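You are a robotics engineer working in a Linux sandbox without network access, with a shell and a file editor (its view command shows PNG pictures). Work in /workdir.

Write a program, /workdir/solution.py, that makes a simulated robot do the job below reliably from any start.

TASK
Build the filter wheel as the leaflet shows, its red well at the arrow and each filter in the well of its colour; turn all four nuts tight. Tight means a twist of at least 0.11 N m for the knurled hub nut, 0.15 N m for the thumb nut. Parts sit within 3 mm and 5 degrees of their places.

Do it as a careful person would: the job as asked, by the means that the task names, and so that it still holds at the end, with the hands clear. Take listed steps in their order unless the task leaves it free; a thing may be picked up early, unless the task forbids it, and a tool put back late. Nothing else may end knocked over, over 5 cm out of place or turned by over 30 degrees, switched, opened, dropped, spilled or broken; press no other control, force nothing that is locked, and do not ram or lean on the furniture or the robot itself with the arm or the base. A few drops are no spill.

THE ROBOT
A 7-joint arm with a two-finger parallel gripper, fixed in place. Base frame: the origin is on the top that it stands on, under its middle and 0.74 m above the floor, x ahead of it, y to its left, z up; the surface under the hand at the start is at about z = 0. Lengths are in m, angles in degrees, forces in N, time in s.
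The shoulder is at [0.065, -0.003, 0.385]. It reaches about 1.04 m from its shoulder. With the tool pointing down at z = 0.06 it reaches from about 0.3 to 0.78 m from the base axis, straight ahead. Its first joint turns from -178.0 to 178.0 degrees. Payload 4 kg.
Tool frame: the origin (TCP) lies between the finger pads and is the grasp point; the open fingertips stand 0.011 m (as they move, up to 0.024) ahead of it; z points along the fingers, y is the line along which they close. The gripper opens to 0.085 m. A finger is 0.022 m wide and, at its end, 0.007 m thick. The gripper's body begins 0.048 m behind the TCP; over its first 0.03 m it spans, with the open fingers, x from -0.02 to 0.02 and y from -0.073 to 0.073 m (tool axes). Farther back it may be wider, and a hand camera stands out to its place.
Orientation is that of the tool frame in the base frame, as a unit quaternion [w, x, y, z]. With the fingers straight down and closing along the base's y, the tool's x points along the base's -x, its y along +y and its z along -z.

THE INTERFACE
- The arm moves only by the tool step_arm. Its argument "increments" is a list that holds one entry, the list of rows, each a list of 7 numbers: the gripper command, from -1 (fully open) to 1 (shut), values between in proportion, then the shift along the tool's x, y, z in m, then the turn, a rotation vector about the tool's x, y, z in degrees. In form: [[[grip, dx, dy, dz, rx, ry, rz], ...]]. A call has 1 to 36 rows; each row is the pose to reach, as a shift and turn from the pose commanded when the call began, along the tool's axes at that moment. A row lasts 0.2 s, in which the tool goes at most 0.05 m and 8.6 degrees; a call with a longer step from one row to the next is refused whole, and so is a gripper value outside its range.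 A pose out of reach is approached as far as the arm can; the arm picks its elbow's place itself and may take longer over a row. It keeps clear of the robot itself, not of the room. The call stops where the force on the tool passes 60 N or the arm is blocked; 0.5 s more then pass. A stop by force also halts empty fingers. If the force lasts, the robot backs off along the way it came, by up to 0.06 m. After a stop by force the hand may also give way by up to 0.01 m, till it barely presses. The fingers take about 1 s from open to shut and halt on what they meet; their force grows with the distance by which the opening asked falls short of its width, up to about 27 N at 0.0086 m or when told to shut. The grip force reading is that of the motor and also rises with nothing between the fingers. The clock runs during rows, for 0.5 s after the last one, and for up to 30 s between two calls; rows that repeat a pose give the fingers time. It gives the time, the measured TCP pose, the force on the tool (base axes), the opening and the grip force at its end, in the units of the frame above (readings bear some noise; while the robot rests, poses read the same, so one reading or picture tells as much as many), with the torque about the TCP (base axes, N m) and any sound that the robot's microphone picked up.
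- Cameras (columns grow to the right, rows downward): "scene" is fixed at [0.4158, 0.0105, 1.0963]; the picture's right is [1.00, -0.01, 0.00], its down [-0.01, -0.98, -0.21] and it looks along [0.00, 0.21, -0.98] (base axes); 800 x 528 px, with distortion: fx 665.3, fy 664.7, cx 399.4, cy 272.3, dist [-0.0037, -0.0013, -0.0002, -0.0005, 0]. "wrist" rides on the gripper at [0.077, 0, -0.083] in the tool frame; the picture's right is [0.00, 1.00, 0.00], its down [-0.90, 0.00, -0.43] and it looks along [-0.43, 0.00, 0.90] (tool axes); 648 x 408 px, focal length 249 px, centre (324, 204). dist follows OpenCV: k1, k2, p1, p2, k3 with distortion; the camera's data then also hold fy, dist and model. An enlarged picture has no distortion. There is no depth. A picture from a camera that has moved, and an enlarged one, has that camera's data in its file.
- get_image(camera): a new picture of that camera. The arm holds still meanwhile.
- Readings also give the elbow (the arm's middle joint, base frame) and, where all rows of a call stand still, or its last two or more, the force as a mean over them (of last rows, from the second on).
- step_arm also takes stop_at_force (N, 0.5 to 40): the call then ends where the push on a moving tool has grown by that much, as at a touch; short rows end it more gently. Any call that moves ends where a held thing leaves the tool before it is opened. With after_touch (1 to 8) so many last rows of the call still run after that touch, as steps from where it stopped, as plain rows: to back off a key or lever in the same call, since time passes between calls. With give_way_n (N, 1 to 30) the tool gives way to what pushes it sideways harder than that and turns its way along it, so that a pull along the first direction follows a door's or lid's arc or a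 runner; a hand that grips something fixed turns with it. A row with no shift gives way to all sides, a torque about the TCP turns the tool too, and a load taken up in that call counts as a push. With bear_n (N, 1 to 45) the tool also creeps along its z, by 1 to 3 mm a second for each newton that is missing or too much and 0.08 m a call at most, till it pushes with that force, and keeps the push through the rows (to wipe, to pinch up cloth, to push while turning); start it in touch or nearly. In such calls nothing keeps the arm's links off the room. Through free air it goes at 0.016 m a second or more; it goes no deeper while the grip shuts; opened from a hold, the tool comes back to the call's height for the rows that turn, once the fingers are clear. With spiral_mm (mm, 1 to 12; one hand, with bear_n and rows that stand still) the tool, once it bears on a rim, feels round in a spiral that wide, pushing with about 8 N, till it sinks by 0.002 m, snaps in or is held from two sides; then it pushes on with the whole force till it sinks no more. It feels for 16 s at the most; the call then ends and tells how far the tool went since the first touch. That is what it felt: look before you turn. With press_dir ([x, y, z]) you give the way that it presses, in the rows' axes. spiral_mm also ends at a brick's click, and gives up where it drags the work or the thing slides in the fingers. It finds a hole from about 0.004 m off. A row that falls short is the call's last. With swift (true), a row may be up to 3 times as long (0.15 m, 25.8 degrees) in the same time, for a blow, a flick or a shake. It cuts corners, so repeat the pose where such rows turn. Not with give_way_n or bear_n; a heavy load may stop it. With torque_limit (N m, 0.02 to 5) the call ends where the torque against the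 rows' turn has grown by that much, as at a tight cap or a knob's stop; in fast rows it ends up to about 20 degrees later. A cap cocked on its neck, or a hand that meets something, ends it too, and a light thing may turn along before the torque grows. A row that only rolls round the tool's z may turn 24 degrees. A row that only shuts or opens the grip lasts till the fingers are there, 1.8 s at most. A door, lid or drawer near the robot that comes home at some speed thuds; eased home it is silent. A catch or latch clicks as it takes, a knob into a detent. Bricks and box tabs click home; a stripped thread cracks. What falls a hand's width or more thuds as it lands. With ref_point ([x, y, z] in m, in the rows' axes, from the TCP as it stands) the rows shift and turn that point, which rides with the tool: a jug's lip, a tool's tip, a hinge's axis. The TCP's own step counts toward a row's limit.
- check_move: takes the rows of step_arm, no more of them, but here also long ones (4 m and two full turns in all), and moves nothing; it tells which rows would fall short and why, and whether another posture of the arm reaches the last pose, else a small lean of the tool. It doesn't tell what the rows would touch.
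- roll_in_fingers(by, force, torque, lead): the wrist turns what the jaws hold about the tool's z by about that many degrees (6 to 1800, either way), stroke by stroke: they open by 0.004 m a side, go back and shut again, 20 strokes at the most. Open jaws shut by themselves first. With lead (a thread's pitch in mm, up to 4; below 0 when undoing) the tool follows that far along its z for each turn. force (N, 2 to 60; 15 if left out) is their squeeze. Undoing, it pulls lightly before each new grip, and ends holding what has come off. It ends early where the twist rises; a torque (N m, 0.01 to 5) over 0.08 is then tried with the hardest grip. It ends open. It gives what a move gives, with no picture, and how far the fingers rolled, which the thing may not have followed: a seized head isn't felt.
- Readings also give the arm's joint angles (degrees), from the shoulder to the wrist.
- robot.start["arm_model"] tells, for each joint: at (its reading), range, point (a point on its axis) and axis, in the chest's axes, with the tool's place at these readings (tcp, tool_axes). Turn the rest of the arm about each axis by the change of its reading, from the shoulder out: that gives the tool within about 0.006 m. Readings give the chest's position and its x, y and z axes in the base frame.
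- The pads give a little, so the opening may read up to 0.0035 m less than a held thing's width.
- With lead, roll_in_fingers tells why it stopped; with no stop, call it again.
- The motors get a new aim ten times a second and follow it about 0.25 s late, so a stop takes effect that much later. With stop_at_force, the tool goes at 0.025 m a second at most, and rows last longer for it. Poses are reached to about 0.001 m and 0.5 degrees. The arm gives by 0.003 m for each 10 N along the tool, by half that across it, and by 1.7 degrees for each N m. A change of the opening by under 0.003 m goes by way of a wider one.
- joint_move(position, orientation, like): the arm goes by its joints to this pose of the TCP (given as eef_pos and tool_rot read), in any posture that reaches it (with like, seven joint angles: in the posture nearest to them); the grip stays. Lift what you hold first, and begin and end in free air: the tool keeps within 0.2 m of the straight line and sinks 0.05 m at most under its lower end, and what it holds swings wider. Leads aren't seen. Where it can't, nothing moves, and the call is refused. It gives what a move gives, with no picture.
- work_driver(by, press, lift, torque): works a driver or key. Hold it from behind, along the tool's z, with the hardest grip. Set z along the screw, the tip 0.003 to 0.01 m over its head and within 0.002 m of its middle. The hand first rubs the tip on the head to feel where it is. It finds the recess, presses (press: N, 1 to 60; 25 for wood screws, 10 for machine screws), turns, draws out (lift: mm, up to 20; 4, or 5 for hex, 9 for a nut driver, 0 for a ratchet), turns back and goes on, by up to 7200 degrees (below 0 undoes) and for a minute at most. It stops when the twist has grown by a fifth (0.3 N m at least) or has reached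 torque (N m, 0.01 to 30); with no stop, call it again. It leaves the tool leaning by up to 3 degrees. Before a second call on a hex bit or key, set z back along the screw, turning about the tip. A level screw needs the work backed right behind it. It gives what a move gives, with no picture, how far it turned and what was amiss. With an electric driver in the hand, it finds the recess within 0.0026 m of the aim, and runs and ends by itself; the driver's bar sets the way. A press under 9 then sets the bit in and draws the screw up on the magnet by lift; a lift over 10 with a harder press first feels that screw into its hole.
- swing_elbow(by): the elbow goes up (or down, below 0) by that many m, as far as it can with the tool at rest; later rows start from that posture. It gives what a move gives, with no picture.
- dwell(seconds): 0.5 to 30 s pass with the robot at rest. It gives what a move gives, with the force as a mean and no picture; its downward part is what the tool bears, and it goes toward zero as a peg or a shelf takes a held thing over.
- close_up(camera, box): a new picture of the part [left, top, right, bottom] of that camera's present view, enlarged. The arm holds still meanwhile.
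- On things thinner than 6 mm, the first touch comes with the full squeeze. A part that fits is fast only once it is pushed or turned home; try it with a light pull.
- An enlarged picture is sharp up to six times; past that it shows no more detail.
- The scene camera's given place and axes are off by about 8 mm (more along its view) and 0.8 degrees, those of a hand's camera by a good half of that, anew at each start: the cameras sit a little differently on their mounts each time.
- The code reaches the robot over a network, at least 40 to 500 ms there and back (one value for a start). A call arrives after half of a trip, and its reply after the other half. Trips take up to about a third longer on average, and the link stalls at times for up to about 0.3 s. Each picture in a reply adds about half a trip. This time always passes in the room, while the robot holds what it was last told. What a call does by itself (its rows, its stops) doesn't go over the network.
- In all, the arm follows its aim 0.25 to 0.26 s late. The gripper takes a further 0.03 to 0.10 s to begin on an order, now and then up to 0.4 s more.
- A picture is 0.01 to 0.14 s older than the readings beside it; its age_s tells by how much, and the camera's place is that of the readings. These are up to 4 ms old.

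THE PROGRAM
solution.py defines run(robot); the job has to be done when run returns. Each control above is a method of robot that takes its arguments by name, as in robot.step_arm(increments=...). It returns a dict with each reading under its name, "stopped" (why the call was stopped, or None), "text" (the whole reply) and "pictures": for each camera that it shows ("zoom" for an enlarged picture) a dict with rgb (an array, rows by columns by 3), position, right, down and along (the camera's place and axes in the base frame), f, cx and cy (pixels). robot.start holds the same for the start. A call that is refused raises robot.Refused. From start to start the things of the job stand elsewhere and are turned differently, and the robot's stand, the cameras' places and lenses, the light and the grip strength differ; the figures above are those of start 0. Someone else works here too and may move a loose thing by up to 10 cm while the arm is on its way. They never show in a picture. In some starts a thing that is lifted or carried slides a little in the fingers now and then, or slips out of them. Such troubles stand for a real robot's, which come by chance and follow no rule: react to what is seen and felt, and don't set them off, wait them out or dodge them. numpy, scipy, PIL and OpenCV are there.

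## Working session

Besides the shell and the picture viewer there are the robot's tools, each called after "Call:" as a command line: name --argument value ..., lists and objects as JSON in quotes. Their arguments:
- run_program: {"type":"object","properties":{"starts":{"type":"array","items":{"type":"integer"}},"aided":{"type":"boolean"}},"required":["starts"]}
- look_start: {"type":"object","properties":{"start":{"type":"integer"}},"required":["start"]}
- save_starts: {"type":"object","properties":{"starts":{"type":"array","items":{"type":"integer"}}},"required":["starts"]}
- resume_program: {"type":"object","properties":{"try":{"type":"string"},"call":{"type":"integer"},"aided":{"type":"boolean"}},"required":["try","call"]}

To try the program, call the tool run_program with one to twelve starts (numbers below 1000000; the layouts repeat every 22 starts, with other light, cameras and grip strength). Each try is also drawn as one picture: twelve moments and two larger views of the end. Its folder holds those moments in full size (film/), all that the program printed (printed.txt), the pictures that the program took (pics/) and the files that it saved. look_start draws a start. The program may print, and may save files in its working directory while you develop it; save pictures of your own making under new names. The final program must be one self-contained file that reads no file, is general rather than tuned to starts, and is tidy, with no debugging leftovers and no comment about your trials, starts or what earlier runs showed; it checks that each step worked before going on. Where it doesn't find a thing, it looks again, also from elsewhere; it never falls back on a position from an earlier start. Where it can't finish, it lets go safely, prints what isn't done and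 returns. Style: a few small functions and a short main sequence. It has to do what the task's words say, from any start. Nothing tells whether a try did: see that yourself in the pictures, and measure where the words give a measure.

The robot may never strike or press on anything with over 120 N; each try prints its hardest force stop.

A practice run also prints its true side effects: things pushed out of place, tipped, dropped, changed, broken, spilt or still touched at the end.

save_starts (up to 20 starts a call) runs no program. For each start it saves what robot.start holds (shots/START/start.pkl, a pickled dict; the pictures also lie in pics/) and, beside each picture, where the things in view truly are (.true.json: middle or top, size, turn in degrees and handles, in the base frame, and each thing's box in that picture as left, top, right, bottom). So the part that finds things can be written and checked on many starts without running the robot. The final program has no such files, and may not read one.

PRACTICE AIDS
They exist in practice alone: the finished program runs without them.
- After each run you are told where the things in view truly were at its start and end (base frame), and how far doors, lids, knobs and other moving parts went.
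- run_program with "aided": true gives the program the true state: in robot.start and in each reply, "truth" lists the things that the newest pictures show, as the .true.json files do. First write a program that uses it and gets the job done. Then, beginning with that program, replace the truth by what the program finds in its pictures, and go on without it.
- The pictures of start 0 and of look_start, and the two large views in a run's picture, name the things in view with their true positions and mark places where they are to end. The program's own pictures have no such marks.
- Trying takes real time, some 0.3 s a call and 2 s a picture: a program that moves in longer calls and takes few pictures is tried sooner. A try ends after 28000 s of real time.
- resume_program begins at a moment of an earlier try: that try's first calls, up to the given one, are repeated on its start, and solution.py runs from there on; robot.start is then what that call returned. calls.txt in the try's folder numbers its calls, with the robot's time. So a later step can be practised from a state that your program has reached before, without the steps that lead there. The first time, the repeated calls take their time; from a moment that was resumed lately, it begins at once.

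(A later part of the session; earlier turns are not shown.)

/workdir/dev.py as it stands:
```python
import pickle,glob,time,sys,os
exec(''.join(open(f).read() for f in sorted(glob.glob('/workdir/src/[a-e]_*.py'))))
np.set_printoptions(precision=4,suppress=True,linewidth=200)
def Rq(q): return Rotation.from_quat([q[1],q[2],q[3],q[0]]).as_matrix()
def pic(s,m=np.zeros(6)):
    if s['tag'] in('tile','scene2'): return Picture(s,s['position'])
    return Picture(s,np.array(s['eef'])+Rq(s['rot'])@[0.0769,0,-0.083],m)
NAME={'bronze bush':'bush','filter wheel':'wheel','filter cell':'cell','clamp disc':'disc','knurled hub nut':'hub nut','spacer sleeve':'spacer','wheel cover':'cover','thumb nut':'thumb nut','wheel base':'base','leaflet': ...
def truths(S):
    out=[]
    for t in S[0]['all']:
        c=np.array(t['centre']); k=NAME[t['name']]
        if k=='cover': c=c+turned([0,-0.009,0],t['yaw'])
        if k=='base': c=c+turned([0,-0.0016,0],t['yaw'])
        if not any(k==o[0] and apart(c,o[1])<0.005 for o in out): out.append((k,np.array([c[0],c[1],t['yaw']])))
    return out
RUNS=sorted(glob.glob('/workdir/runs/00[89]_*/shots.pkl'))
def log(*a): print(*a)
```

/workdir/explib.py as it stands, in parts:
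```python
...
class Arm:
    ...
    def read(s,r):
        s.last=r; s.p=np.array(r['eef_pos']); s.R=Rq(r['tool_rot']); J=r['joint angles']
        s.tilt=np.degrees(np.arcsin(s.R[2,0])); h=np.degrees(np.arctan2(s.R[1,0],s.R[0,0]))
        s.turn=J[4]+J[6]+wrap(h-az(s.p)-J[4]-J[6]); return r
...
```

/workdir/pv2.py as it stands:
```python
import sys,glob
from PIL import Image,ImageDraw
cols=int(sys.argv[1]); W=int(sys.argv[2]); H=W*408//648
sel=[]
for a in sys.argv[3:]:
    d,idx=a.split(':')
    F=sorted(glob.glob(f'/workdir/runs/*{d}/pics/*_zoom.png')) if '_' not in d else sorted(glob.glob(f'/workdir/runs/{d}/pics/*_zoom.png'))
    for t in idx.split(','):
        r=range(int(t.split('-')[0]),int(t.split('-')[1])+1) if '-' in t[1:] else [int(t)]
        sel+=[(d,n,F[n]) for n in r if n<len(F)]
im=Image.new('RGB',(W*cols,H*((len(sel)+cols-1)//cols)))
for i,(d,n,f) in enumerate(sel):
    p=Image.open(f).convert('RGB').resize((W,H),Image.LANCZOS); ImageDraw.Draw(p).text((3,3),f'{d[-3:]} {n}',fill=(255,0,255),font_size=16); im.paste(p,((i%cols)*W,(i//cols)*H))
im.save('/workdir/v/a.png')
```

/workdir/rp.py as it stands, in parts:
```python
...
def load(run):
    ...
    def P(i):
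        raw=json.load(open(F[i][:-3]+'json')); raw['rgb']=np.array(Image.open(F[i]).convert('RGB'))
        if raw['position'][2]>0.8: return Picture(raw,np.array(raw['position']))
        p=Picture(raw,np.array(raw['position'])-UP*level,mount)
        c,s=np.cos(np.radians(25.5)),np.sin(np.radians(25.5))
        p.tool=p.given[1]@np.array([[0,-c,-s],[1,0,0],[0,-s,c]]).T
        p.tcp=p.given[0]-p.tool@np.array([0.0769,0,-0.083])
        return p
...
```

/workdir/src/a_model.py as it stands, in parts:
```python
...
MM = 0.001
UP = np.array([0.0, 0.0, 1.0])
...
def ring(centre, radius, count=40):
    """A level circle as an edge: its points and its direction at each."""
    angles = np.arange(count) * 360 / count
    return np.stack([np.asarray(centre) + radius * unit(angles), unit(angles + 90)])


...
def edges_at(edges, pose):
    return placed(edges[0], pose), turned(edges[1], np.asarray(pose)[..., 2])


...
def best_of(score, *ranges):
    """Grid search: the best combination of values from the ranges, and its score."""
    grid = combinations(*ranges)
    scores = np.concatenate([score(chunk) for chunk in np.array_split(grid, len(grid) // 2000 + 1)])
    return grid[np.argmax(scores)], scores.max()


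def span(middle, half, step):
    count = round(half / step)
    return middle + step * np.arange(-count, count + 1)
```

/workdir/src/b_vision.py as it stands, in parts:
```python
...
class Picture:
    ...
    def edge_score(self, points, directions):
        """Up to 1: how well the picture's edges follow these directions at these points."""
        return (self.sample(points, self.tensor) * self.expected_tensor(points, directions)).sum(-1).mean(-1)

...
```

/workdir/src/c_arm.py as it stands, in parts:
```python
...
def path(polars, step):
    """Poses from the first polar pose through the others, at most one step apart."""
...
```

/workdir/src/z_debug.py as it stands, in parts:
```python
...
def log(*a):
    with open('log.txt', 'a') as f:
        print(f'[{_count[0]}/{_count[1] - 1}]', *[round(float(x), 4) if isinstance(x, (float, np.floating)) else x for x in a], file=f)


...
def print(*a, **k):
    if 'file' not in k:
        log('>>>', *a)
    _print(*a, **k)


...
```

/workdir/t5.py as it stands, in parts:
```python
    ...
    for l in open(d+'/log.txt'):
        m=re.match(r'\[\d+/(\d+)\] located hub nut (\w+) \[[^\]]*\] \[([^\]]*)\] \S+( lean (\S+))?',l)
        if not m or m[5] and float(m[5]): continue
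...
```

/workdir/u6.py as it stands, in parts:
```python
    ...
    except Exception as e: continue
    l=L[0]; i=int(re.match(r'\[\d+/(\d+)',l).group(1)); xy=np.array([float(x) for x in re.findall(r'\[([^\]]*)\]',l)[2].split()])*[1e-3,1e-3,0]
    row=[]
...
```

```bash
cd /workdir; for s in 239 240 241 242; do echo == $s; grep "joints\|flip\|POSTURE" runs/024_start$s/log.txt | cut -c1-150;  awk '/DROP cover/{f=1} f' runs/024_start$s/log.txt | grep "DROP \|located\|aloft\|>>>\|NOT THERE\|picked\|set down\|DONE\|CANNOT" | grep -v "TEST DROP\|POSTURE" | cut -c1-215 | head -$( [ $s = 241 ] && echo 62 || echo 12 ); done
```

```text
== 239
[22/14] joints after calibration [30.5, 61.3, -32.0, 62.9, 24.9, 82.8, -16.2]
[24/14] joints [-68.4, 38.3, -47.3, 85.8, -13.4, 52.6, 78.6]
[25/14] flipped [-43.5, 17.9, -16.6, 107.6, 144.7, -23.7, -121.9]
[26/14] flipped [27.7, 35.1, 26.6, 103.4, 159.1, -46.0, -90.7]
[27/14]   POSTURE [30.9, 24.9, 69.6, 112.7, 153.4, -61.0, -149.6]
[28/14]   POSTURE [24.4, 20.5, 58.3, 112.7, 122.1, -24.7, -126.8]
[29/14]   POSTURE [-19.2, 14.7, 1.1, 111.3, -1.8, 14.0, 1.8] None
[110/40] DROP cover [ 63.935 -11.393 135.   ] [([73.0, 2.0, 46.0], 25)]
[117/43] NOT THERE Thing(kind='cover', pose=array([ 0.451,  0.303, 15.354]), colour='black', score=1.2, lean=0, floor=0)
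[120/44] SEARCH search_aloft 
[126/46]   aloft [(array([0.462, 0.306, 0.037]), 20, 0.82)]
[133/48] located cover None [0.  0.  5.5] [462.027 305.783   4.5  ] 0.8234 lean 26 floor 0.037 TRUE wheel cover [0.46, 0.317, 0.046] tilt 25 yaw 5.0
[138/48] picked [  0.512  36.744   0.067 -32.244 -26.   ] err [ 1.52  -0.249  2.318] width 0.0407 to 0.0 0 off [-0.269 -0.    34.533] room 5.0098
[143/48] set down [0.36  7.871 0.036 0.    0.   ] True [0.416 0.05  0.01 ] lift 0.001
[150/50] located cover black [ 0.568 -3.23   5.86 ] [415.577  52.764   1.936] 0.5592 lean 0.0 floor 0.0 TRUE wheel cover [0.416, 0.061, 0.018] tilt 6 yaw 8.0
[154/51] >>> cover: the fingers met something 359.0 [0.415 0.052 0.037] 0.0522
[163/55] located cover black [-2.19  -0.579  0.342] [417.767  53.344   1.594] 0.455 lean 0.0 floor 0.0 TRUE wheel cover [0.416, 0.061, 0.018] tilt 6 yaw 8.0
[166/56] >>> cover: it is no longer where it was seen 377.4 [0.417 0.053 0.052] 0.0526
[174/60] located cover black [ 0.691  0.116 -0.043] [417.076  53.227   1.637] 0.4524 lean 0.0 floor 0.0 TRUE wheel cover [0.416, 0.061, 0.018] tilt 6 yaw 8.0
== 240
[24/15] joints after calibration [41.5, 62.3, 12.8, 52.3, -9.7, 86.3, 7.2]
[26/15] joints [-37.5, 29.7, 5.0, 87.3, -47.4, 65.3, 103.7]
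[27/15] flipped [-43.6, 18.0, -17.0, 107.6, 145.1, -23.3, -122.2]
[28/15] flipped [26.3, 34.8, 24.5, 103.4, 160.5, -45.7, -92.3]
[29/15]   POSTURE [30.5, 24.8, 69.6, 112.8, 153.0, -61.1, -149.1]
[30/15]   POSTURE [24.6, 21.0, 58.6, 112.5, 122.0, -25.3, -127.0]
[31/15]   POSTURE [-20.1, 14.7, -0.1, 111.3, 1.4, 14.1, -1.5] None
[128/44] DROP cover [-93.819 -80.148 135.   ] [([-156.0, -66.0, 44.0], 24)]
[135/47] NOT THERE Thing(kind='cover', pose=array([0.354, 0.209, 9.778]), colour='black', score=1.2, lean=0, floor=0)
[138/48] SEARCH search_aloft 
[144/50]   aloft [(array([0.296, 0.213, 0.035]), 20, 0.72)]
[151/52] located cover None [-0.6  0.3  4.5] [ 296.704  212.828 -165.5  ] 0.7237 lean 26 floor 0.034 TRUE wheel cover [0.294, 0.224, 0.044] tilt 24 yaw 17.0
[151/52] >>> cover: the arm finds no way to get there 348.9 [0.327 0.203 0.149] 0.0854
[160/56] located cover None [ 0.3 -0.3 -3. ] [ 296.404  213.128 -162.5  ] 0.7237 lean 26 floor 0.034 TRUE wheel cover [0.294, 0.224, 0.044] tilt 24 yaw 17.0
[160/56] >>> cover: the arm finds no way to get there 373.2 [0.307 0.244 0.148] 0.0854
[168/60] located cover None [0.  0.3 3. ] [ 296.404  212.828 -165.5  ] 0.7237 lean 26 floor 0.033 TRUE wheel cover [0.294, 0.224, 0.044] tilt 24 yaw 17.0
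[168/60] >>> cover: the arm finds no way to get there 396.1 [0.306 0.244 0.148] 0.0854
[176/64] located cover None [ 0.   0.  -1.5] [ 296.404  212.828 -164.   ] 0.7237 lean 26 floor 0.035 TRUE wheel cover [0.294, 0.224, 0.044] tilt 24 yaw 17.0
[176/64] >>> cover: the arm finds no way to get there 418.7 [0.306 0.243 0.147] 0.0854
== 241
[22/14] joints after calibration [19.4, 60.2, -27.3, 63.4, 21.7, 81.9, -12.8]
[24/14] joints [-67.5, 38.1, -46.4, 85.7, -13.7, 52.3, 78.5]
[25/14] flipped [-43.7, 17.9, -16.8, 107.8, 143.9, -23.2, -121.2]
[26/14] flipped [27.6, 35.2, 26.3, 103.1, 159.7, -46.5, -91.5]
[27/14]   POSTURE [30.6, 24.6, 69.1, 112.7, 153.6, -61.0, -149.8]
[28/14]   POSTURE [23.9, 20.9, 58.1, 112.5, 121.3, -25.4, -126.2]
[29/14]   POSTURE [-20.0, 14.7, 0.1, 111.3, 0.6, 14.1, -0.6] None
[113/40] DROP cover [-24.504 -40.106 135.   ] [([-10.0, -131.0, 23.0], 8)]
[120/43] NOT THERE Thing(kind='cover', pose=array([0.424, 0.197, 2.536]), colour='black', score=1.2, lean=0, floor=0)
[131/47] located cover black [ 0.7 -7.1 62.5] [441.7  96.5 -41.5] 0.5318 lean 19 floor 0.0085 TRUE wheel cover [0.44, 0.107, 0.022] tilt 10 yaw 15.0
[135/47] picked [  0.397  13.438   0.039 -54.938 -19.   ] err [ 0.883 -0.727  2.766] width 0.043 to 0.0 0 off [-0.229  0.    34.78 ] room 17.9931
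[140/47] set down [ 0.45  -0.478  0.036  0.     0.   ] True [ 0.509 -0.004 -0.004] lift 0.001
[146/49] located cover black [  0.001   0.106 -57.023] [509.177  -3.883  56.452] 0.8621 lean 0.0 floor 0.0 TRUE wheel cover [0.501, 0.003, 0.009] tilt 0 yaw 56.0
[151/50] picked [  0.449  -0.495   0.031 -10.      0.   ] err [ 0.423 -1.017 -0.038] width 0.0416 to 0 0 off [-0.564 -0.    30.806] room 13.2733
[156/52] DROP cover [ 30.425   2.355 135.   ] [([30.0, 15.0, 77.0], 2)]
[163/55] NOT THERE Thing(kind='cover', pose=array([0.479, 0.244, 9.406]), colour='black', score=1.2, lean=0, floor=0)
[166/56] SEARCH search_aloft 
[172/58]   aloft [(array([0.483, 0.245, 0.063]), 0, 0.58)]
[178/60] located cover None [0.6 2.3 0. ] [482.027 243.029   0.   ] 0.5781 lean 0 floor 0.0695 TRUE wheel cover [0.48, 0.254, 0.077] tilt 2 yaw 12.0
[183/60] picked [ 0.487 29.936  0.1   30.     0.   ] err [ 0.273 -0.029  0.362] width 0.0427 to 0 0 off [-0.098 -0.    31.206] room 8.7
[188/60] set down [ 0.45  -0.478  0.032  0.     0.   ] True [ 0.511 -0.003  0.001] lift 0.001
[194/62] located cover black [ -0.907   0.075 -13.035] [511.634  -3.262 -47.153] 0.8345 lean 0.0 floor 0.0 TRUE wheel cover [0.52, 0.005, 0.009] tilt 0 yaw -47.0
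[199/63] picked [ 0.452 -0.414  0.031 20.     0.   ] err [ 0.066 -0.738 -0.438] width 0.0414 to 0 0 off [ 0.189 -0.    30.404] room 13.1916
[204/65] DROP cover [128.662  36.661 135.   ] [([127.0, 47.0, 21.0], 8)]
[215/70] located cover black [-0.7   1.2  -4.78] [577.822 275.409   6.   ] 0.4688 lean 0 floor 0.012 TRUE wheel cover [0.577, 0.286, 0.021] tilt 8 yaw -2.0
[220/70] picked [ 0.587 28.007  0.043 30.     0.   ] err [ 1.278 -0.909  0.062] width 0.0437 to 0 0 off [ 0.144 -0.    30.904] room 4.5
[225/70] set down [ 0.45  -0.478  0.032  0.     0.   ] True [ 0.51  -0.004  0.001] lift 0.001
[231/72] located cover black [0.158 0.67  8.541] [509.962  -4.394 -60.768] 0.8005 lean 0.0 floor 0.0 TRUE wheel cover [0.519, 0.001, 0.009] tilt 0 yaw -61.0
[236/73] picked [ 0.45  -0.56   0.031 10.     0.   ] err [0.038 0.494 0.662] width 0.0408 to 0 0 off [-0.195  0.    31.505] room 14.5724
[249/77] DONE cover 532.1 real 950 cpu 301
[253/79] located thumb nut yellow [-0.421  0.421  0.   ] [603.542 129.188   0.   ] 0.8601 lean 0 floor 0.0 TRUE thumb nut [0.898, 0.084, 0.007] tilt 0 yaw -159.0
[258/80] picked [ 0.559 13.37   0.028  0.     0.   ] err [ 0.058 -0.088  1.103] width 0.0229 to 0.0 0.0 off [-0.04  -0.    29.305] room 13.3537
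[263/82] DROP thumb nut [ 32.523 -28.074 135.   ] [([33.0, -31.0, 65.0], 0)]
[270/85] NOT THERE Thing(kind='thumb nut', pose=array([ 0.481,  0.212, 12.687]), colour='yellow', score=1.2, lean=np.float64(0.0), floor=0)
[274/87] located thumb nut yellow [-1.403  3.82   0.   ] [897.8    83.229   0.   ] 0.8687 lean 0 floor 0.0 TRUE thumb nut [0.898, 0.084, 0.007] tilt 0 yaw -159.0
[279/88] picked [ 0.835  5.673  0.03   0.    30.   ] err [ 1.002 -0.203  0.146] width 0.0212 to 30.0 0.0 off [-9.81  -0.    29.681] room 37.7772
[283/88] set down [ 0.684 15.495  0.032  0.    30.   ] True [0.725 0.186 0.   ] lift 0.001
[289/90] located thumb nut yellow [0.028 0.259 9.746] [725.286 185.351   0.   ] 0.8616 lean 0 floor 0.0 TRUE thumb nut [0.725, 0.186, 0.007] tilt 0 yaw -142.0
[294/91] picked [ 0.691 15.568  0.028  0.     0.   ] err [ 0.114 -0.351  0.303] width 0.0209 to 0.0 0.0 off [-0.017 -0.    28.505] room 55.4157
[299/93] DROP thumb nut [-32.604 -44.019 135.   ] [([-30.0, -48.0, 65.0], 0), ([33.0, -31.0, 65.0], 0)]
[306/96] NOT THERE Thing(kind='thumb nut', pose=array([ 0.418,  0.194, 13.561]), colour='yellow', score=1.2, lean=np.float64(0.0), floor=0)
[310/98] located thumb nut yellow [-1.605  4.84   0.   ] [837.626 423.323   0.   ] 0.8136 lean 0 floor 0.0 TRUE thumb nut [0.483, 0.208, 0.065] tilt 0 yaw -63.0
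[315/99] picked [ 0.875 28.563  0.03   0.    40.   ] err [-0.62  -0.174 -0.005] width 0.0228 to 40.0 0.0 off [-10.718   0.     29.614] room 69.7263
[319/99] set down [  0.681  27.95    0.031 -30.456  40.   ] True [0.673 0.319 0.   ] lift 0.001
[325/101] located thumb nut yellow [  0.226   1.094 -31.593] [672.559 318.324   0.   ] 0.8264 lean 0 floor 0.0 TRUE thumb nut [0.483, 0.208, 0.065] tilt 0 yaw -63.0
[331/102] picked [ 0.69  27.459  0.028  0.     0.   ] err [-0.559 -0.424 -0.397] width 0.0212 to 0.0 0.0 off [ 0.736 -0.    27.803] room 70.8016
[336/104] DROP thumb nut [ 64.778 -68.995 135.   ] [([-30.0, -48.0, 65.0], 0), ([33.0, -31.0, 65.0], 0)]
[343/107] NOT THERE Thing(kind='thumb nut', pose=array([ 0.517,  0.171, 27.476]), colour='yellow', score=1.2, lean=np.float64(0.0), floor=0)
[347/109] located thumb nut yellow [-0.933  0.12   0.   ] [550.886  65.205   0.   ] 0.8213 lean 0 floor 0.0 TRUE thumb nut [0.483, 0.208, 0.065] tilt 0 yaw -63.0
[353/110] picked [0.495 7.566 0.028 0.    0.   ] err [-0.986  0.095 -0.597] width 0.0221 to 0.0 0.0 off [ 0.929  0.    27.607] room 38.7346
[367/115] >>> thumb nut: it slid in the fingers 718.8 [0.449 0.316 0.117] 0.0213
[373/117] set down [ 0.629 35.538  0.029  0.     0.   ] True [ 0.573  0.366 -0.   ] lift 0.001
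[379/119] located thumb nut yellow [-0.102 -0.179 28.299] [573.527 366.085   0.   ] 0.8064 lean 0 floor 0.0 TRUE thumb nut [0.42, 0.191, 0.065] tilt 0 yaw -130.0
[384/120] picked [ 0.631 35.484  0.028  0.     0.   ] err [0.373 0.215 0.703] width 0.0213 to 0.0 0.0 off [-0.353 -0.    28.907] room 21.6955
[402/125] >>> thumb nut: it does not go in 769.1 [0.45  0.317 0.141] 0.0213
[408/127] set down [ 0.63 35.53  0.03  0.    0.  ] True [ 0.573  0.366 -0.   ] lift 0.001
[414/129] located thumb nut yellow [-0.012  0.698  0.109] [573.488 364.824   0.   ] 0.7931 lean 0 floor 0.0 TRUE thumb nut [0.42, 0.191, 0.065] tilt 0 yaw -130.0
[417/130] >>> thumb nut: it is no longer where it was seen 793.6 [0.572 0.365 0.047] 0.0333
[425/134] located thumb nut yellow [-0.326 -0.464  0.   ] [573.814 365.288   0.   ] 0.8025 lean 0 floor 0.0 TRUE thumb nut [0.483, 0.208, 0.065] tilt 0 yaw -63.0
[428/135] >>> thumb nut: it is no longer where it was seen 811.5 [0.574 0.365 0.048] 0.033
[436/139] located thumb nut yellow [-0.184 -0.127  0.   ] [573.998 365.415   0.   ] 0.8066 lean 0 floor 0.0 TRUE thumb nut [0.483, 0.208, 0.065] tilt 0 yaw -63.0
[441/140] picked [ 0.631 35.41   0.028  0.     0.   ] err [-0.598 -0.415  0.103] width 0.021 to 0.0 0.0 off [ 0.739 -0.    28.305] room 22.3474
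[447/143] >>> thumb nut: it slid in the fingers 839.0 [0.448 0.318 0.115] 0.021
[453/145] set down [ 0.629 35.506  0.029  0.     0.   ] True [0.573 0.365 0.   ] lift 0.001
[459/147] located thumb nut yellow [-0.257  0.66   0.144] [573.566 364.704   0.   ] 0.7901 lean 0 floor 0.0 TRUE thumb nut [0.42, 0.191, 0.065] tilt 0 yaw -130.0
[464/148] picked [ 0.63  35.38   0.028  0.     0.   ] err [-0.066 -0.104 -0.697] width 0.0214 to 0.0 0.0 off [ 0.185 -0.    27.505] room 22.1506
[465/149] >>> thumb nut: the fingers missed it 866.6 [0.574 0.365 0.028] 0.0214
[473/153] located thumb nut yellow [-0.043  0.914  0.   ] [573.61 363.79   0.  ] 0.8046 lean 0 floor 0.0 TRUE thumb nut [0.483, 0.208, 0.065] tilt 0 yaw -63.0
[476/154] >>> thumb nut: it is no longer where it was seen 884.7 [0.574 0.363 0.047] 0.0332
== 242
[22/14] joints after calibration [57.5, 53.7, 24.1, 75.7, -17.5, 74.9, 14.2]
[24/14] joints [-30.8, 31.1, 15.6, 86.4, -52.4, 69.5, 106.5]
[25/14] flipped [-42.6, 17.7, -15.6, 107.6, 144.6, -23.6, -122.1]
[26/14] flipped [27.6, 35.7, 26.5, 103.4, 158.5, -45.7, -90.2]
[27/14]   POSTURE [30.4, 24.9, 69.4, 113.2, 152.8, -60.2, -148.8]
[28/14]   POSTURE [21.8, 19.7, 54.4, 112.9, 123.8, -23.3, -128.2]
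[29/14]   POSTURE [-20.4, 14.7, -0.3, 111.3, 0.8, 13.9, -0.8] None
[117/40] DROP cover [  5.805 -49.879 135.   ] [([10.0, -44.0, 77.0], 1)]
[124/43] NOT THERE Thing(kind='cover', pose=array([  0.357,   0.242, -19.045]), colour='black', score=1.2, lean=0, floor=0)
[130/45] NOT THERE Thing(kind='cover', pose=array([  0.33 ,   0.174, 152.   ]), colour='black', score=0.4058784189130778, lean=0.0, floor=0.0)
[130/45] SEARCH search_aloft 
[137/47]   aloft [(array([0.357, 0.235, 0.061]), 0, 0.47)]
[143/49] located cover None [ 0.4 -0.7  0. ] [356.871 235.277   0.   ] 0.4733 lean 0 floor 0.069 TRUE wheel cover [0.36, 0.246, 0.077] tilt 1 yaw -19.0
[147/49] picked [ 0.379 38.398  0.1   30.     0.   ] err [-0.471  0.023  0.071] width 0.0427 to 0 0 off [ 0.182  0.    30.914] room 13.8475
[152/49] set down [0.6   4.973 0.032 0.    0.   ] True [0.659 0.052 0.001] lift 0.001
[158/51] located cover black [ 0.077  0.211 18.572] [658.666  51.907 -82.135] 0.9272 lean 0.0 floor 0.0 TRUE wheel cover [0.67, 0.053, 0.009] tilt 0 yaw -82.0
[163/52] picked [0.601 4.955 0.031 0.    0.   ] err [-0.166  0.293 -0.329] width 0.0428 to 0 0 off [ 0.212  0.    30.514] room 21.554
[168/54] DROP cover [-90.483 -31.746 135.   ] [([-110.0, 10.0, 49.0], 22)]
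[175/57] NOT THERE Thing(kind='cover', pose=array([ 0.258,  0.258, -5.777]), colour='black', score=1.2, lean=0, floor=0)
```

```bash
cd /workdir; awk '/\[34[3-9]\/|\[3[5-9][0-9]\/|\[4[01][0-9]\//' runs/024_start241/log.txt | cut -c1-170; python3 pv2.py 4 480 024_start241:108-115,119-124,129,130
```

```text
[343/107]   rest thumb nut [0.551 0.069 0.   ] [(0, 178, 0.92), (55, 158, 0.81), (90, 127, 0.61), (180, 224, 1.01)]
[343/107] NOT THERE Thing(kind='thumb nut', pose=array([ 0.517,  0.171, 27.476]), colour='yellow', score=1.2, lean=np.float64(0.0), floor=0)
[347/109]   rest thumb nut [0.55  0.065 0.   ] [(0, 138, 1.05), (55, 116, 0.78), (90, 62, 0.48), (180, 163, 0.97)]
[347/109]   sight thumb nut [-0.154 -0.101  0.     0.   ] 0.7413
[347/109] located thumb nut yellow [-0.933  0.12   0.   ] [550.886  65.205   0.   ] 0.8213 lean 0 floor 0.0 TRUE thumb nut [0.483, 0.208, 0.065] tilt 0 yaw -63.0
[350/110]   sight thumb nut [-0.098 -0.03   0.     0.   ] 0.3835
[353/110] picked [0.495 7.566 0.028 0.    0.   ] err [-0.986  0.095 -0.597] width 0.0221 to 0.0 0.0 off [ 0.929  0.    27.607] room 38.7346
[354/111]   sight thumb nut [ 2.902 -0.569  0.     0.   ] 0.3081
[357/112]   base [-0.012  0.037 -0.122] [54.688 60.312]
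[359/113]   sight thumb nut [ 2.614 -0.593  0.     0.   ] 0.3521
[360/113]   over [-0.861 -0.184] -0.0972
[362/113]   touch False -4.4012 [0.2, 0.6, -0.7]
[365/114]   base [0.286 0.531 0.06 ] [51.664 58.336]
[367/115]   sight thumb nut [-0.582 -0.026  0.     0.   ] 0.3003
[367/115] >>> thumb nut: it slid in the fingers 718.8 [0.449 0.316 0.117] 0.0213
[373/117] set down [ 0.629 35.538  0.029  0.     0.   ] True [ 0.573  0.366 -0.   ] lift 0.001
[379/119]   rest thumb nut [0.573 0.366 0.   ] [(0, 143, 1.07), (55, 117, 0.77), (90, 61, 0.46), (180, 159, 0.93)]
[379/119]   sight thumb nut [0.188 0.087 0.    0.   ] 0.7075
[379/119] located thumb nut yellow [-0.102 -0.179 28.299] [573.527 366.085   0.   ] 0.8064 lean 0 floor 0.0 TRUE thumb nut [0.42, 0.191, 0.065] tilt 0 yaw -130.0
[382/120]   sight thumb nut [-0.017 -0.643  0.     0.   ] 0.3808
[384/120] picked [ 0.631 35.484  0.028  0.     0.   ] err [0.373 0.215 0.703] width 0.0213 to 0.0 0.0 off [-0.353 -0.    28.907] room 21.6955
[385/121]   sight thumb nut [ 3.317 -0.303  0.     0.   ] 0.2885
[388/122]   base [-0.111 -0.384  0.009] [53.215 53.785]
[390/123]   sight thumb nut [ 3.178 -0.451  0.     0.   ] 0.3061
[391/123]   over [-1.207 -0.787] 0.0419
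[392/123]   touch True 4.0976 [-0.5, -0.1, 0.2]
[393/123]   STOP stopped in row 3: it sank and bears again, or is held from two sides; the commanded pose is now the measured one 0.0213
[393/123]   spiral stopped in row 3: it sank and bears again, or is held from two sides; the commanded pose is now the measured one
[393/123]   touch False -6.2023 [0.2, -0.2, 0.9]
[396/124]   base [-0.25   0.092 -0.002] [53.215 53.785]
[398/125]   sight thumb nut [ 2.853 -0.339  0.     0.   ] 0.3568
[399/125]   over [ 0.271 -0.027] 0.0162
[401/125]   touch False -4.3017 [0.6, 1.4, 0.3]
[402/125] >>> thumb nut: it does not go in 769.1 [0.45  0.317 0.141] 0.0213
[408/127] set down [ 0.63 35.53  0.03  0.    0.  ] True [ 0.573  0.366 -0.   ] lift 0.001
[414/129]   rest thumb nut [0.574 0.365 0.   ] [(0, 142, 1.07), (55, 115, 0.76), (90, 61, 0.46), (180, 158, 0.93)]
[414/129]   sight thumb nut [ 0.011 -0.005  0.     0.   ] 0.7168
[414/129] located thumb nut yellow [-0.012  0.698  0.109] [573.488 364.824   0.   ] 0.7931 lean 0 floor 0.0 TRUE thumb nut [0.42, 0.191, 0.065] tilt 0 yaw -130.0
[417/130]   sight thumb nut [3.249 0.358 0.    0.   ] 0.3833
[417/130] >>> thumb nut: it is no longer where it was seen 793.6 [0.572 0.365 0.047] 0.0333
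```

View /workdir/v/a.png

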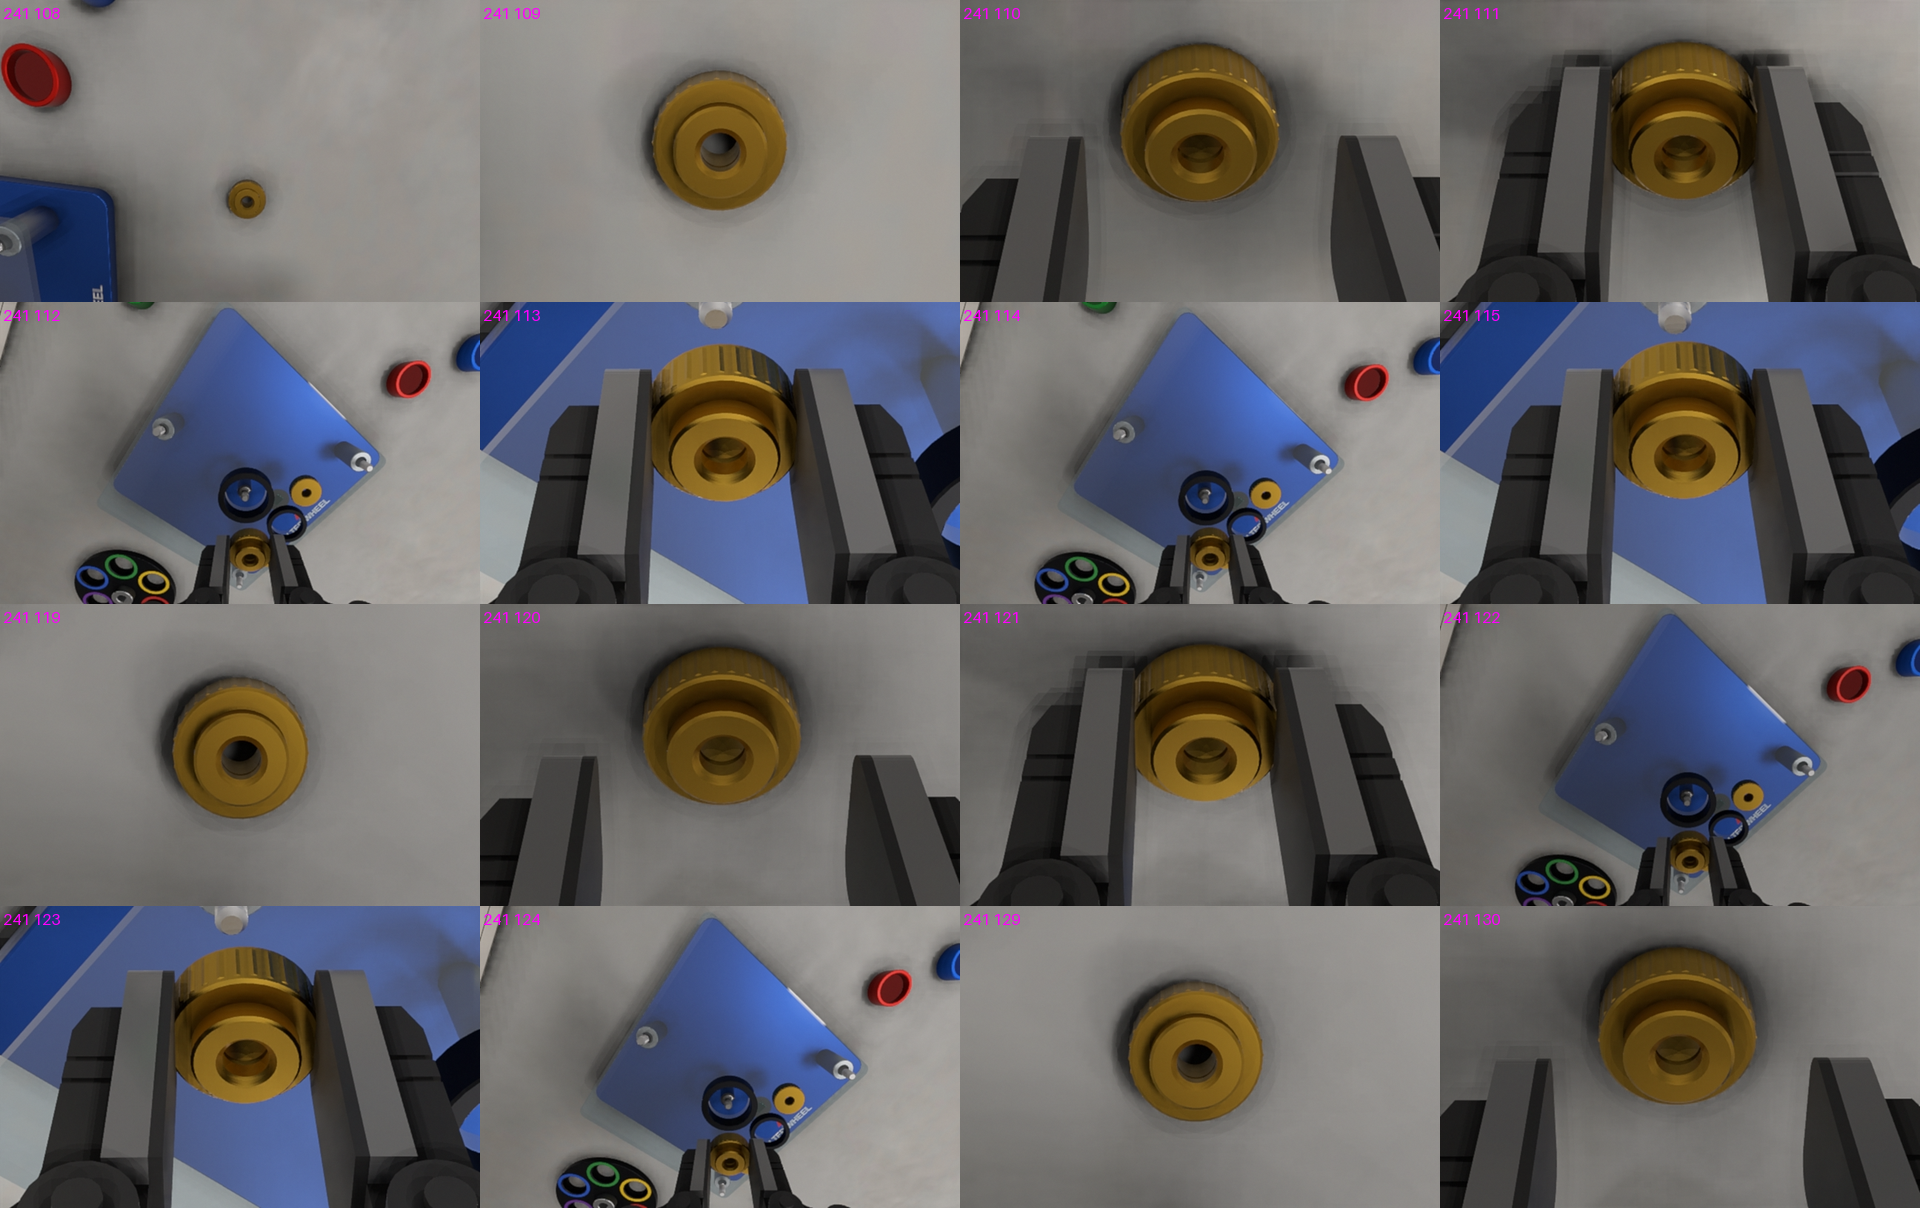

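```bash
cd /workdir; python3 - <<'E'
import glob,re
up=[];inv=[]
for f in sorted(glob.glob('runs/02[2-4]*/log.txt')):
    L=open(f).read().split('\n')
    for i,l in enumerate(L):
        if 'rest thumb nut' in l and any('located' in x for x in L[i+1:i+3]) and 'rest' not in L[i+1]:
            m={int(a):(int(b),float(c)) for a,b,c in re.findall(r'\((\d+), (-?\d+), (-?[\d.]+)\)',l)}
            print(f.split('/')[1],l[:10],sorted(m.items(),key=lambda x:-x[1][0])[:3])
E
grep "thumb nut" runs/024_start242/log.txt | grep -v "  rest\|sight" | cut -c1-200
```

```text
024_start241 [253/79]   [(0, (145, 1.08)), (55, (120, 0.78)), (180, (102, 0.59))]
024_start241 [274/87]   [(0, (123, 1.05)), (180, (114, 0.76)), (55, (77, 0.61))]
024_start241 [289/90]   [(0, (149, 1.12)), (55, (120, 0.78)), (180, (102, 0.59))]
024_start241 [310/98]   [(0, (154, 1.2)), (180, (129, 0.77)), (55, (108, 0.72))]
024_start241 [325/101]  [(0, (143, 1.06)), (55, (119, 0.77)), (180, (103, 0.59))]
024_start241 [347/109]  [(180, (163, 0.97)), (0, (138, 1.05)), (55, (116, 0.78))]
024_start241 [379/119]  [(180, (159, 0.93)), (0, (143, 1.07)), (55, (117, 0.77))]
024_start241 [414/129]  [(180, (158, 0.93)), (0, (142, 1.07)), (55, (115, 0.76))]
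024_start241 [425/134]  [(180, (162, 0.96)), (0, (141, 1.07)), (55, (117, 0.77))]
024_start241 [436/139]  [(180, (160, 0.94)), (0, (138, 1.05)), (55, (115, 0.77))]
024_start241 [459/147]  [(180, (161, 0.94)), (0, (139, 1.05)), (55, (117, 0.77))]
024_start241 [473/153]  [(180, (159, 0.94)), (0, (144, 1.09)), (55, (117, 0.77))]
024_start241 [484/158]  [(180, (160, 0.95)), (0, (140, 1.07)), (55, (116, 0.77))]
024_start241 [495/163]  [(180, (161, 0.95)), (0, (140, 1.06)), (55, (118, 0.78))]
024_start242 [288/87]   [(0, (140, 1.04)), (55, (116, 0.76)), (180, (103, 0.6))]
024_start242 [309/95]   [(0, (145, 1.12)), (180, (111, 0.68)), (55, (96, 0.65))]
024_start242 [325/98]   [(0, (143, 1.08)), (55, (118, 0.77)), (180, (95, 0.55))]
024_start242 [346/106]  [(0, (153, 1.16)), (180, (118, 0.69)), (55, (106, 0.69))]
024_start242 [364/111]  [(0, (142, 1.04)), (180, (127, 0.72)), (55, (112, 0.71))]
024_start242 [402/124]  [(0, (123, 0.97)), (10, (122, 0.96)), (20, (113, 0.87))]
024_start242 [417/126]  [(0, (143, 1.07)), (55, (119, 0.77)), (180, (98, 0.58))]
[288/87] located thumb nut yellow [-0.254 -0.832  0.   ] [518.156 278.286   0.   ] 0.8397 lean 0 floor 0.0 TRUE thumb nut [0.518, 0.279, 0.007] tilt 0 yaw 18.0
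[298/90] DROP thumb nut [-82.214   4.833 135.   ] [([-80.0, 6.0, 65.0], 0)]
[298/90] >>> thumb nut: TEST DROP 774.0 [0.27  0.296 0.136] 0.0334
[305/93] NOT THERE Thing(kind='thumb nut', pose=array([ 0.27 ,  0.297, 22.019]), colour='yellow', score=1.2, lean=np.float64(0.0), floor=0)
[309/95] located thumb nut yellow [ 3.91  -4.534  0.   ] [734.741 441.323   0.   ] 0.8554 lean 0 floor 0.0 TRUE thumb nut [0.835, 0.405, 0.007] tilt 0 yaw 88.0
[325/98] located thumb nut yellow [0.176 0.245 3.492] [539.664 359.508   0.   ] 0.8712 lean 0 floor 0.0 TRUE thumb nut [0.54, 0.36, 0.007] tilt 0 yaw 104.0
[335/101] DROP thumb nut [-31.452 -19.494 135.   ] [([-80.0, 6.0, 65.0], 0), ([-30.0, -19.0, 65.0], 0)]
[335/101] >>> thumb nut: TEST DROP 852.0 [0.321 0.27  0.134] 0.0327
[342/104] NOT THERE Thing(kind='thumb nut', pose=array([ 0.321,  0.271, 27.481]), colour='yellow', score=1.2, lean=np.float64(0.0), floor=0)
[346/106] located thumb nut yellow [-1.575  1.22   0.   ] [836.321 404.569   0.   ] 0.8553 lean 0 floor 0.0 TRUE thumb nut [0.271, 0.296, 0.065] tilt 0 yaw 38.0
[355/107] >>> thumb nut: a move ended short (stopped in row 9: the held thing left the tool; the commanded pose is now the measured one) 891.2 [0.58  0.339 0.046] 0.0
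[364/111] located thumb nut yellow [-23.032  18.889   5.339] [609.14  323.709   0.   ] 0.8658 lean 0 floor 0.0 TRUE thumb nut [0.609, 0.324, 0.007] tilt 0 yaw 99.0
[374/114] DROP thumb nut [ 46.355   3.957 135.   ] [([-80.0, 6.0, 65.0], 0), ([46.0, 4.0, 65.0], 0), ([-30.0, -19.0, 65.0], 0)]
[374/114] >>> thumb nut: TEST DROP 925.4 [0.396 0.292 0.134] 0.0338
[381/117] NOT THERE Thing(kind='thumb nut', pose=array([ 0.395,  0.292, 12.181]), colour='yellow', score=1.2, lean=np.float64(0.0), floor=0)
[384/118] NOT THERE Thing(kind='thumb nut', pose=array([0.23 , 0.299, 0.   ]), colour='yellow', score=np.float32(0.48468637), lean=0, floor=np.float64(0.0))
[402/124] located thumb nut None [-0.6  0.   0. ] [397.335 293.636   0.   ] 0.988 lean 0 floor 0.0584 TRUE thumb nut [0.397, 0.294, 0.065] tilt 0 yaw 104.0
[417/126] located thumb nut yellow [ 0.754  1.04  -7.975] [512.583 291.089   0.   ] 0.7972 lean 0 floor 0.0 TRUE thumb nut [0.513, 0.292, 0.007] tilt 0 yaw 100.0
[438/130] DONE thumb nut 1306.8 real 2188 cpu 751
```

```bash
cd /workdir; cat > u7.py <<'E'
exec(open('rp.py').read())
log=lambda *a:None
def rim(picture,nut,radius,z,reach=1.5):
    return best_of(lambda poses: picture.edge_score(*edges_at(ring(UP*z*MM, radius * MM), poses)),
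                       span(nut[0], reach * MM, 0.1 * MM), span(nut[1], reach * MM, 0.1 * MM), [0])[1]
rows=[]
for d in sorted(glob.glob('runs/01[6-9]_*')+glob.glob('runs/02[0-4]_*')):
    if not os.path.exists(d+'/log.txt'): continue
    L=[l for l in open(d+'/log.txt') if 'located thumb nut' in l]
    if not L: continue
    try: P=load(os.path.basename(d))
    except Exception as e: continue
    for l in L:
        m=re.search(r'lean (\S+)',l); lean=float(m.group(1)) if m else 0
        if lean%180 or re.search(r'floor 0\.0[1-9]',l): continue
        i=int(re.match(r'\[\d+/(\d+)',l).group(1)); xy=np.array([float(x) for x in re.findall(r'\[([^\]]*)\]',l)[2].split()])*[1e-3,1e-3,0]
        p=P(i); rows.append((round(float(rim(p,xy,7.6,13,2.5)),2),lean,d[5:],i))
rows.sort(); print(len(rows)); print(rows[-34:]); print([r for r in rows[:-34] if r[1]])
E
python3 u7.py
```

```text
197
[(0.58, 0, '016_start109', 233), (0.58, 0, '016_start109', 259), (0.58, 0, '016_start114', 187), (0.59, 0, '016_start108', 194), (0.59, 0, '016_start108', 205), (0.59, 0, '016_start108', 215), (0.59, 0, '016_start109', 218), (0.59, 0, '016_start114', 174), (0.6, 0, '016_start108', 174), (0.6, 0, '016_start108', 235), (0.6, 0, '016_start109', 223), (0.6, 0, '016_start114', 207), (0.6, 0, '016_start114', 242), (0.61, 0, '016_start108', 184), (0.61, 0, '016_start108', 225), (0.61, 0, '016_start114', 164), (0.61, 0, '016_start114', 220), (0.62, 0, '016_start108', 240), (0.62, 0, '016_start109', 228), (0.62, 0, '016_start114', 197), (0.62, 180.0, '017_start208', 111), (0.63, 0, '016_start108', 199), (0.63, 0, '016_start114', 215), (0.63, 0, '016_start114', 234), (0.63, 180.0, '017_start204', 93), (0.64, 0, '016_start114', 182), (0.64, 0, '016_start114', 228), (0.65, 0, '016_start107', 133), (0.65, 0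, '016_start114', 252), (0.67, 0, '016_start109', 176), (0.69, 180.0, '017_start208', 99), (0.73, 0, '016_start107', 129), (0.87, 0, '016_start108', 162), (0.94, 180.0, '017_start202', 103)]
[]
```

```bash
cd /workdir; cat >> u7.py <<'E'
print([(r[0],r[2][:3]+r[2][-3:],r[3]) for r in rows[-75:-34]])
P=load('024_start241')
for i,xy in ((109,[0.5509,0.0652,0]),(119,[0.5735,0.3661,0]),(79,[0.6035,0.1292,0]),(87,[0.8978,0.0832,0])):
    print(i,[(r,round(float(rim(P(i),np.array(xy),r,13,2.5)),2)) for r in (3.9,4.4,7.0,7.2,7.4,7.6,7.8,8.0,8.2)])
E
python3 u7.py | tail -5
```

```text
197
[(0.58, 0, '016_start109', 233), (0.58, 0, '016_start109', 259), (0.58, 0, '016_start114', 187), (0.59, 0, '016_start108', 194), (0.59, 0, '016_start108', 205), (0.59, 0, '016_start108', 215), (0.59, 0, '016_start109', 218), (0.59, 0, '016_start114', 174), (0.6, 0, '016_start108', 174), (0.6, 0, '016_start108', 235), (0.6, 0, '016_start109', 223), (0.6, 0, '016_start114', 207), (0.6, 0, '016_start114', 242), (0.61, 0, '016_start108', 184), (0.61, 0, '016_start108', 225), (0.61, 0, '016_start114', 164), (0.61, 0, '016_start114', 220), (0.62, 0, '016_start108', 240), (0.62, 0, '016_start109', 228), (0.62, 0, '016_start114', 197), (0.62, 180.0, '017_start208', 111), (0.63, 0, '016_start108', 199), (0.63, 0, '016_start114', 215), (0.63, 0, '016_start114', 234), (0.63, 180.0, '017_start204', 93), (0.64, 0, '016_start114', 182), (0.64, 0, '016_start114', 228), (0.65, 0, '016_start107', 133), (0.65, 0, '016_start114', 252), (0.67, 0, '016_start109', 176), (0.69, 180.0, '017_start208', 99), (0.73, 0, '016_start107', 129), (0.87, 0, '016_start108', 162), (0.94, 180.0, '017_start202', 103)]
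[]
[(0.29, '016114', 135), (0.29, '017200', 64), (0.29, '017208', 94), (0.29, '017209', 102), (0.29, '017209', 106), (0.29, '017212', 60), (0.29, '021221', 165), (0.29, '021221', 168), (0.29, '021221', 175), (0.3, '016105', 160), (0.3, '016105', 181), (0.3, '017200', 59), (0.3, '017202', 116), (0.3, '021225', 189), (0.3, '021230', 192), (0.31, '016104', 149), (0.31, '021221', 158), (0.31, '021225', 172), (0.32, '017200', 68), (0.33, '017203', 60), (0.33, '017212', 55), (0.33, '021221', 155), (0.44, '020100', 82), (0.47, '016102', 210), (0.48, '016102', 172), (0.48, '016102', 180), (0.49, '016102', 190), (0.5, '016102', 164), (0.5, '016102', 195), (0.5, '016102', 200), (0.51, '016102', 220), (0.52, '016108', 166), (0.52, '016109', 202), (0.53, '016109', 208), (0.55, '016107', 143), (0.56, '016109', 194), (0.56, '016109', 241), (0.57, '016108', 210), (0.57, '016109', 249), (0.58, '016107', 148), (0.58, '016109', 184)]Traceback (most recent call last):
  File "/workdir/u7.py", line 20, in <module>
    P=load('024_start241')
  File "<string>", line 8, in load
IndexError: list index out of range
```

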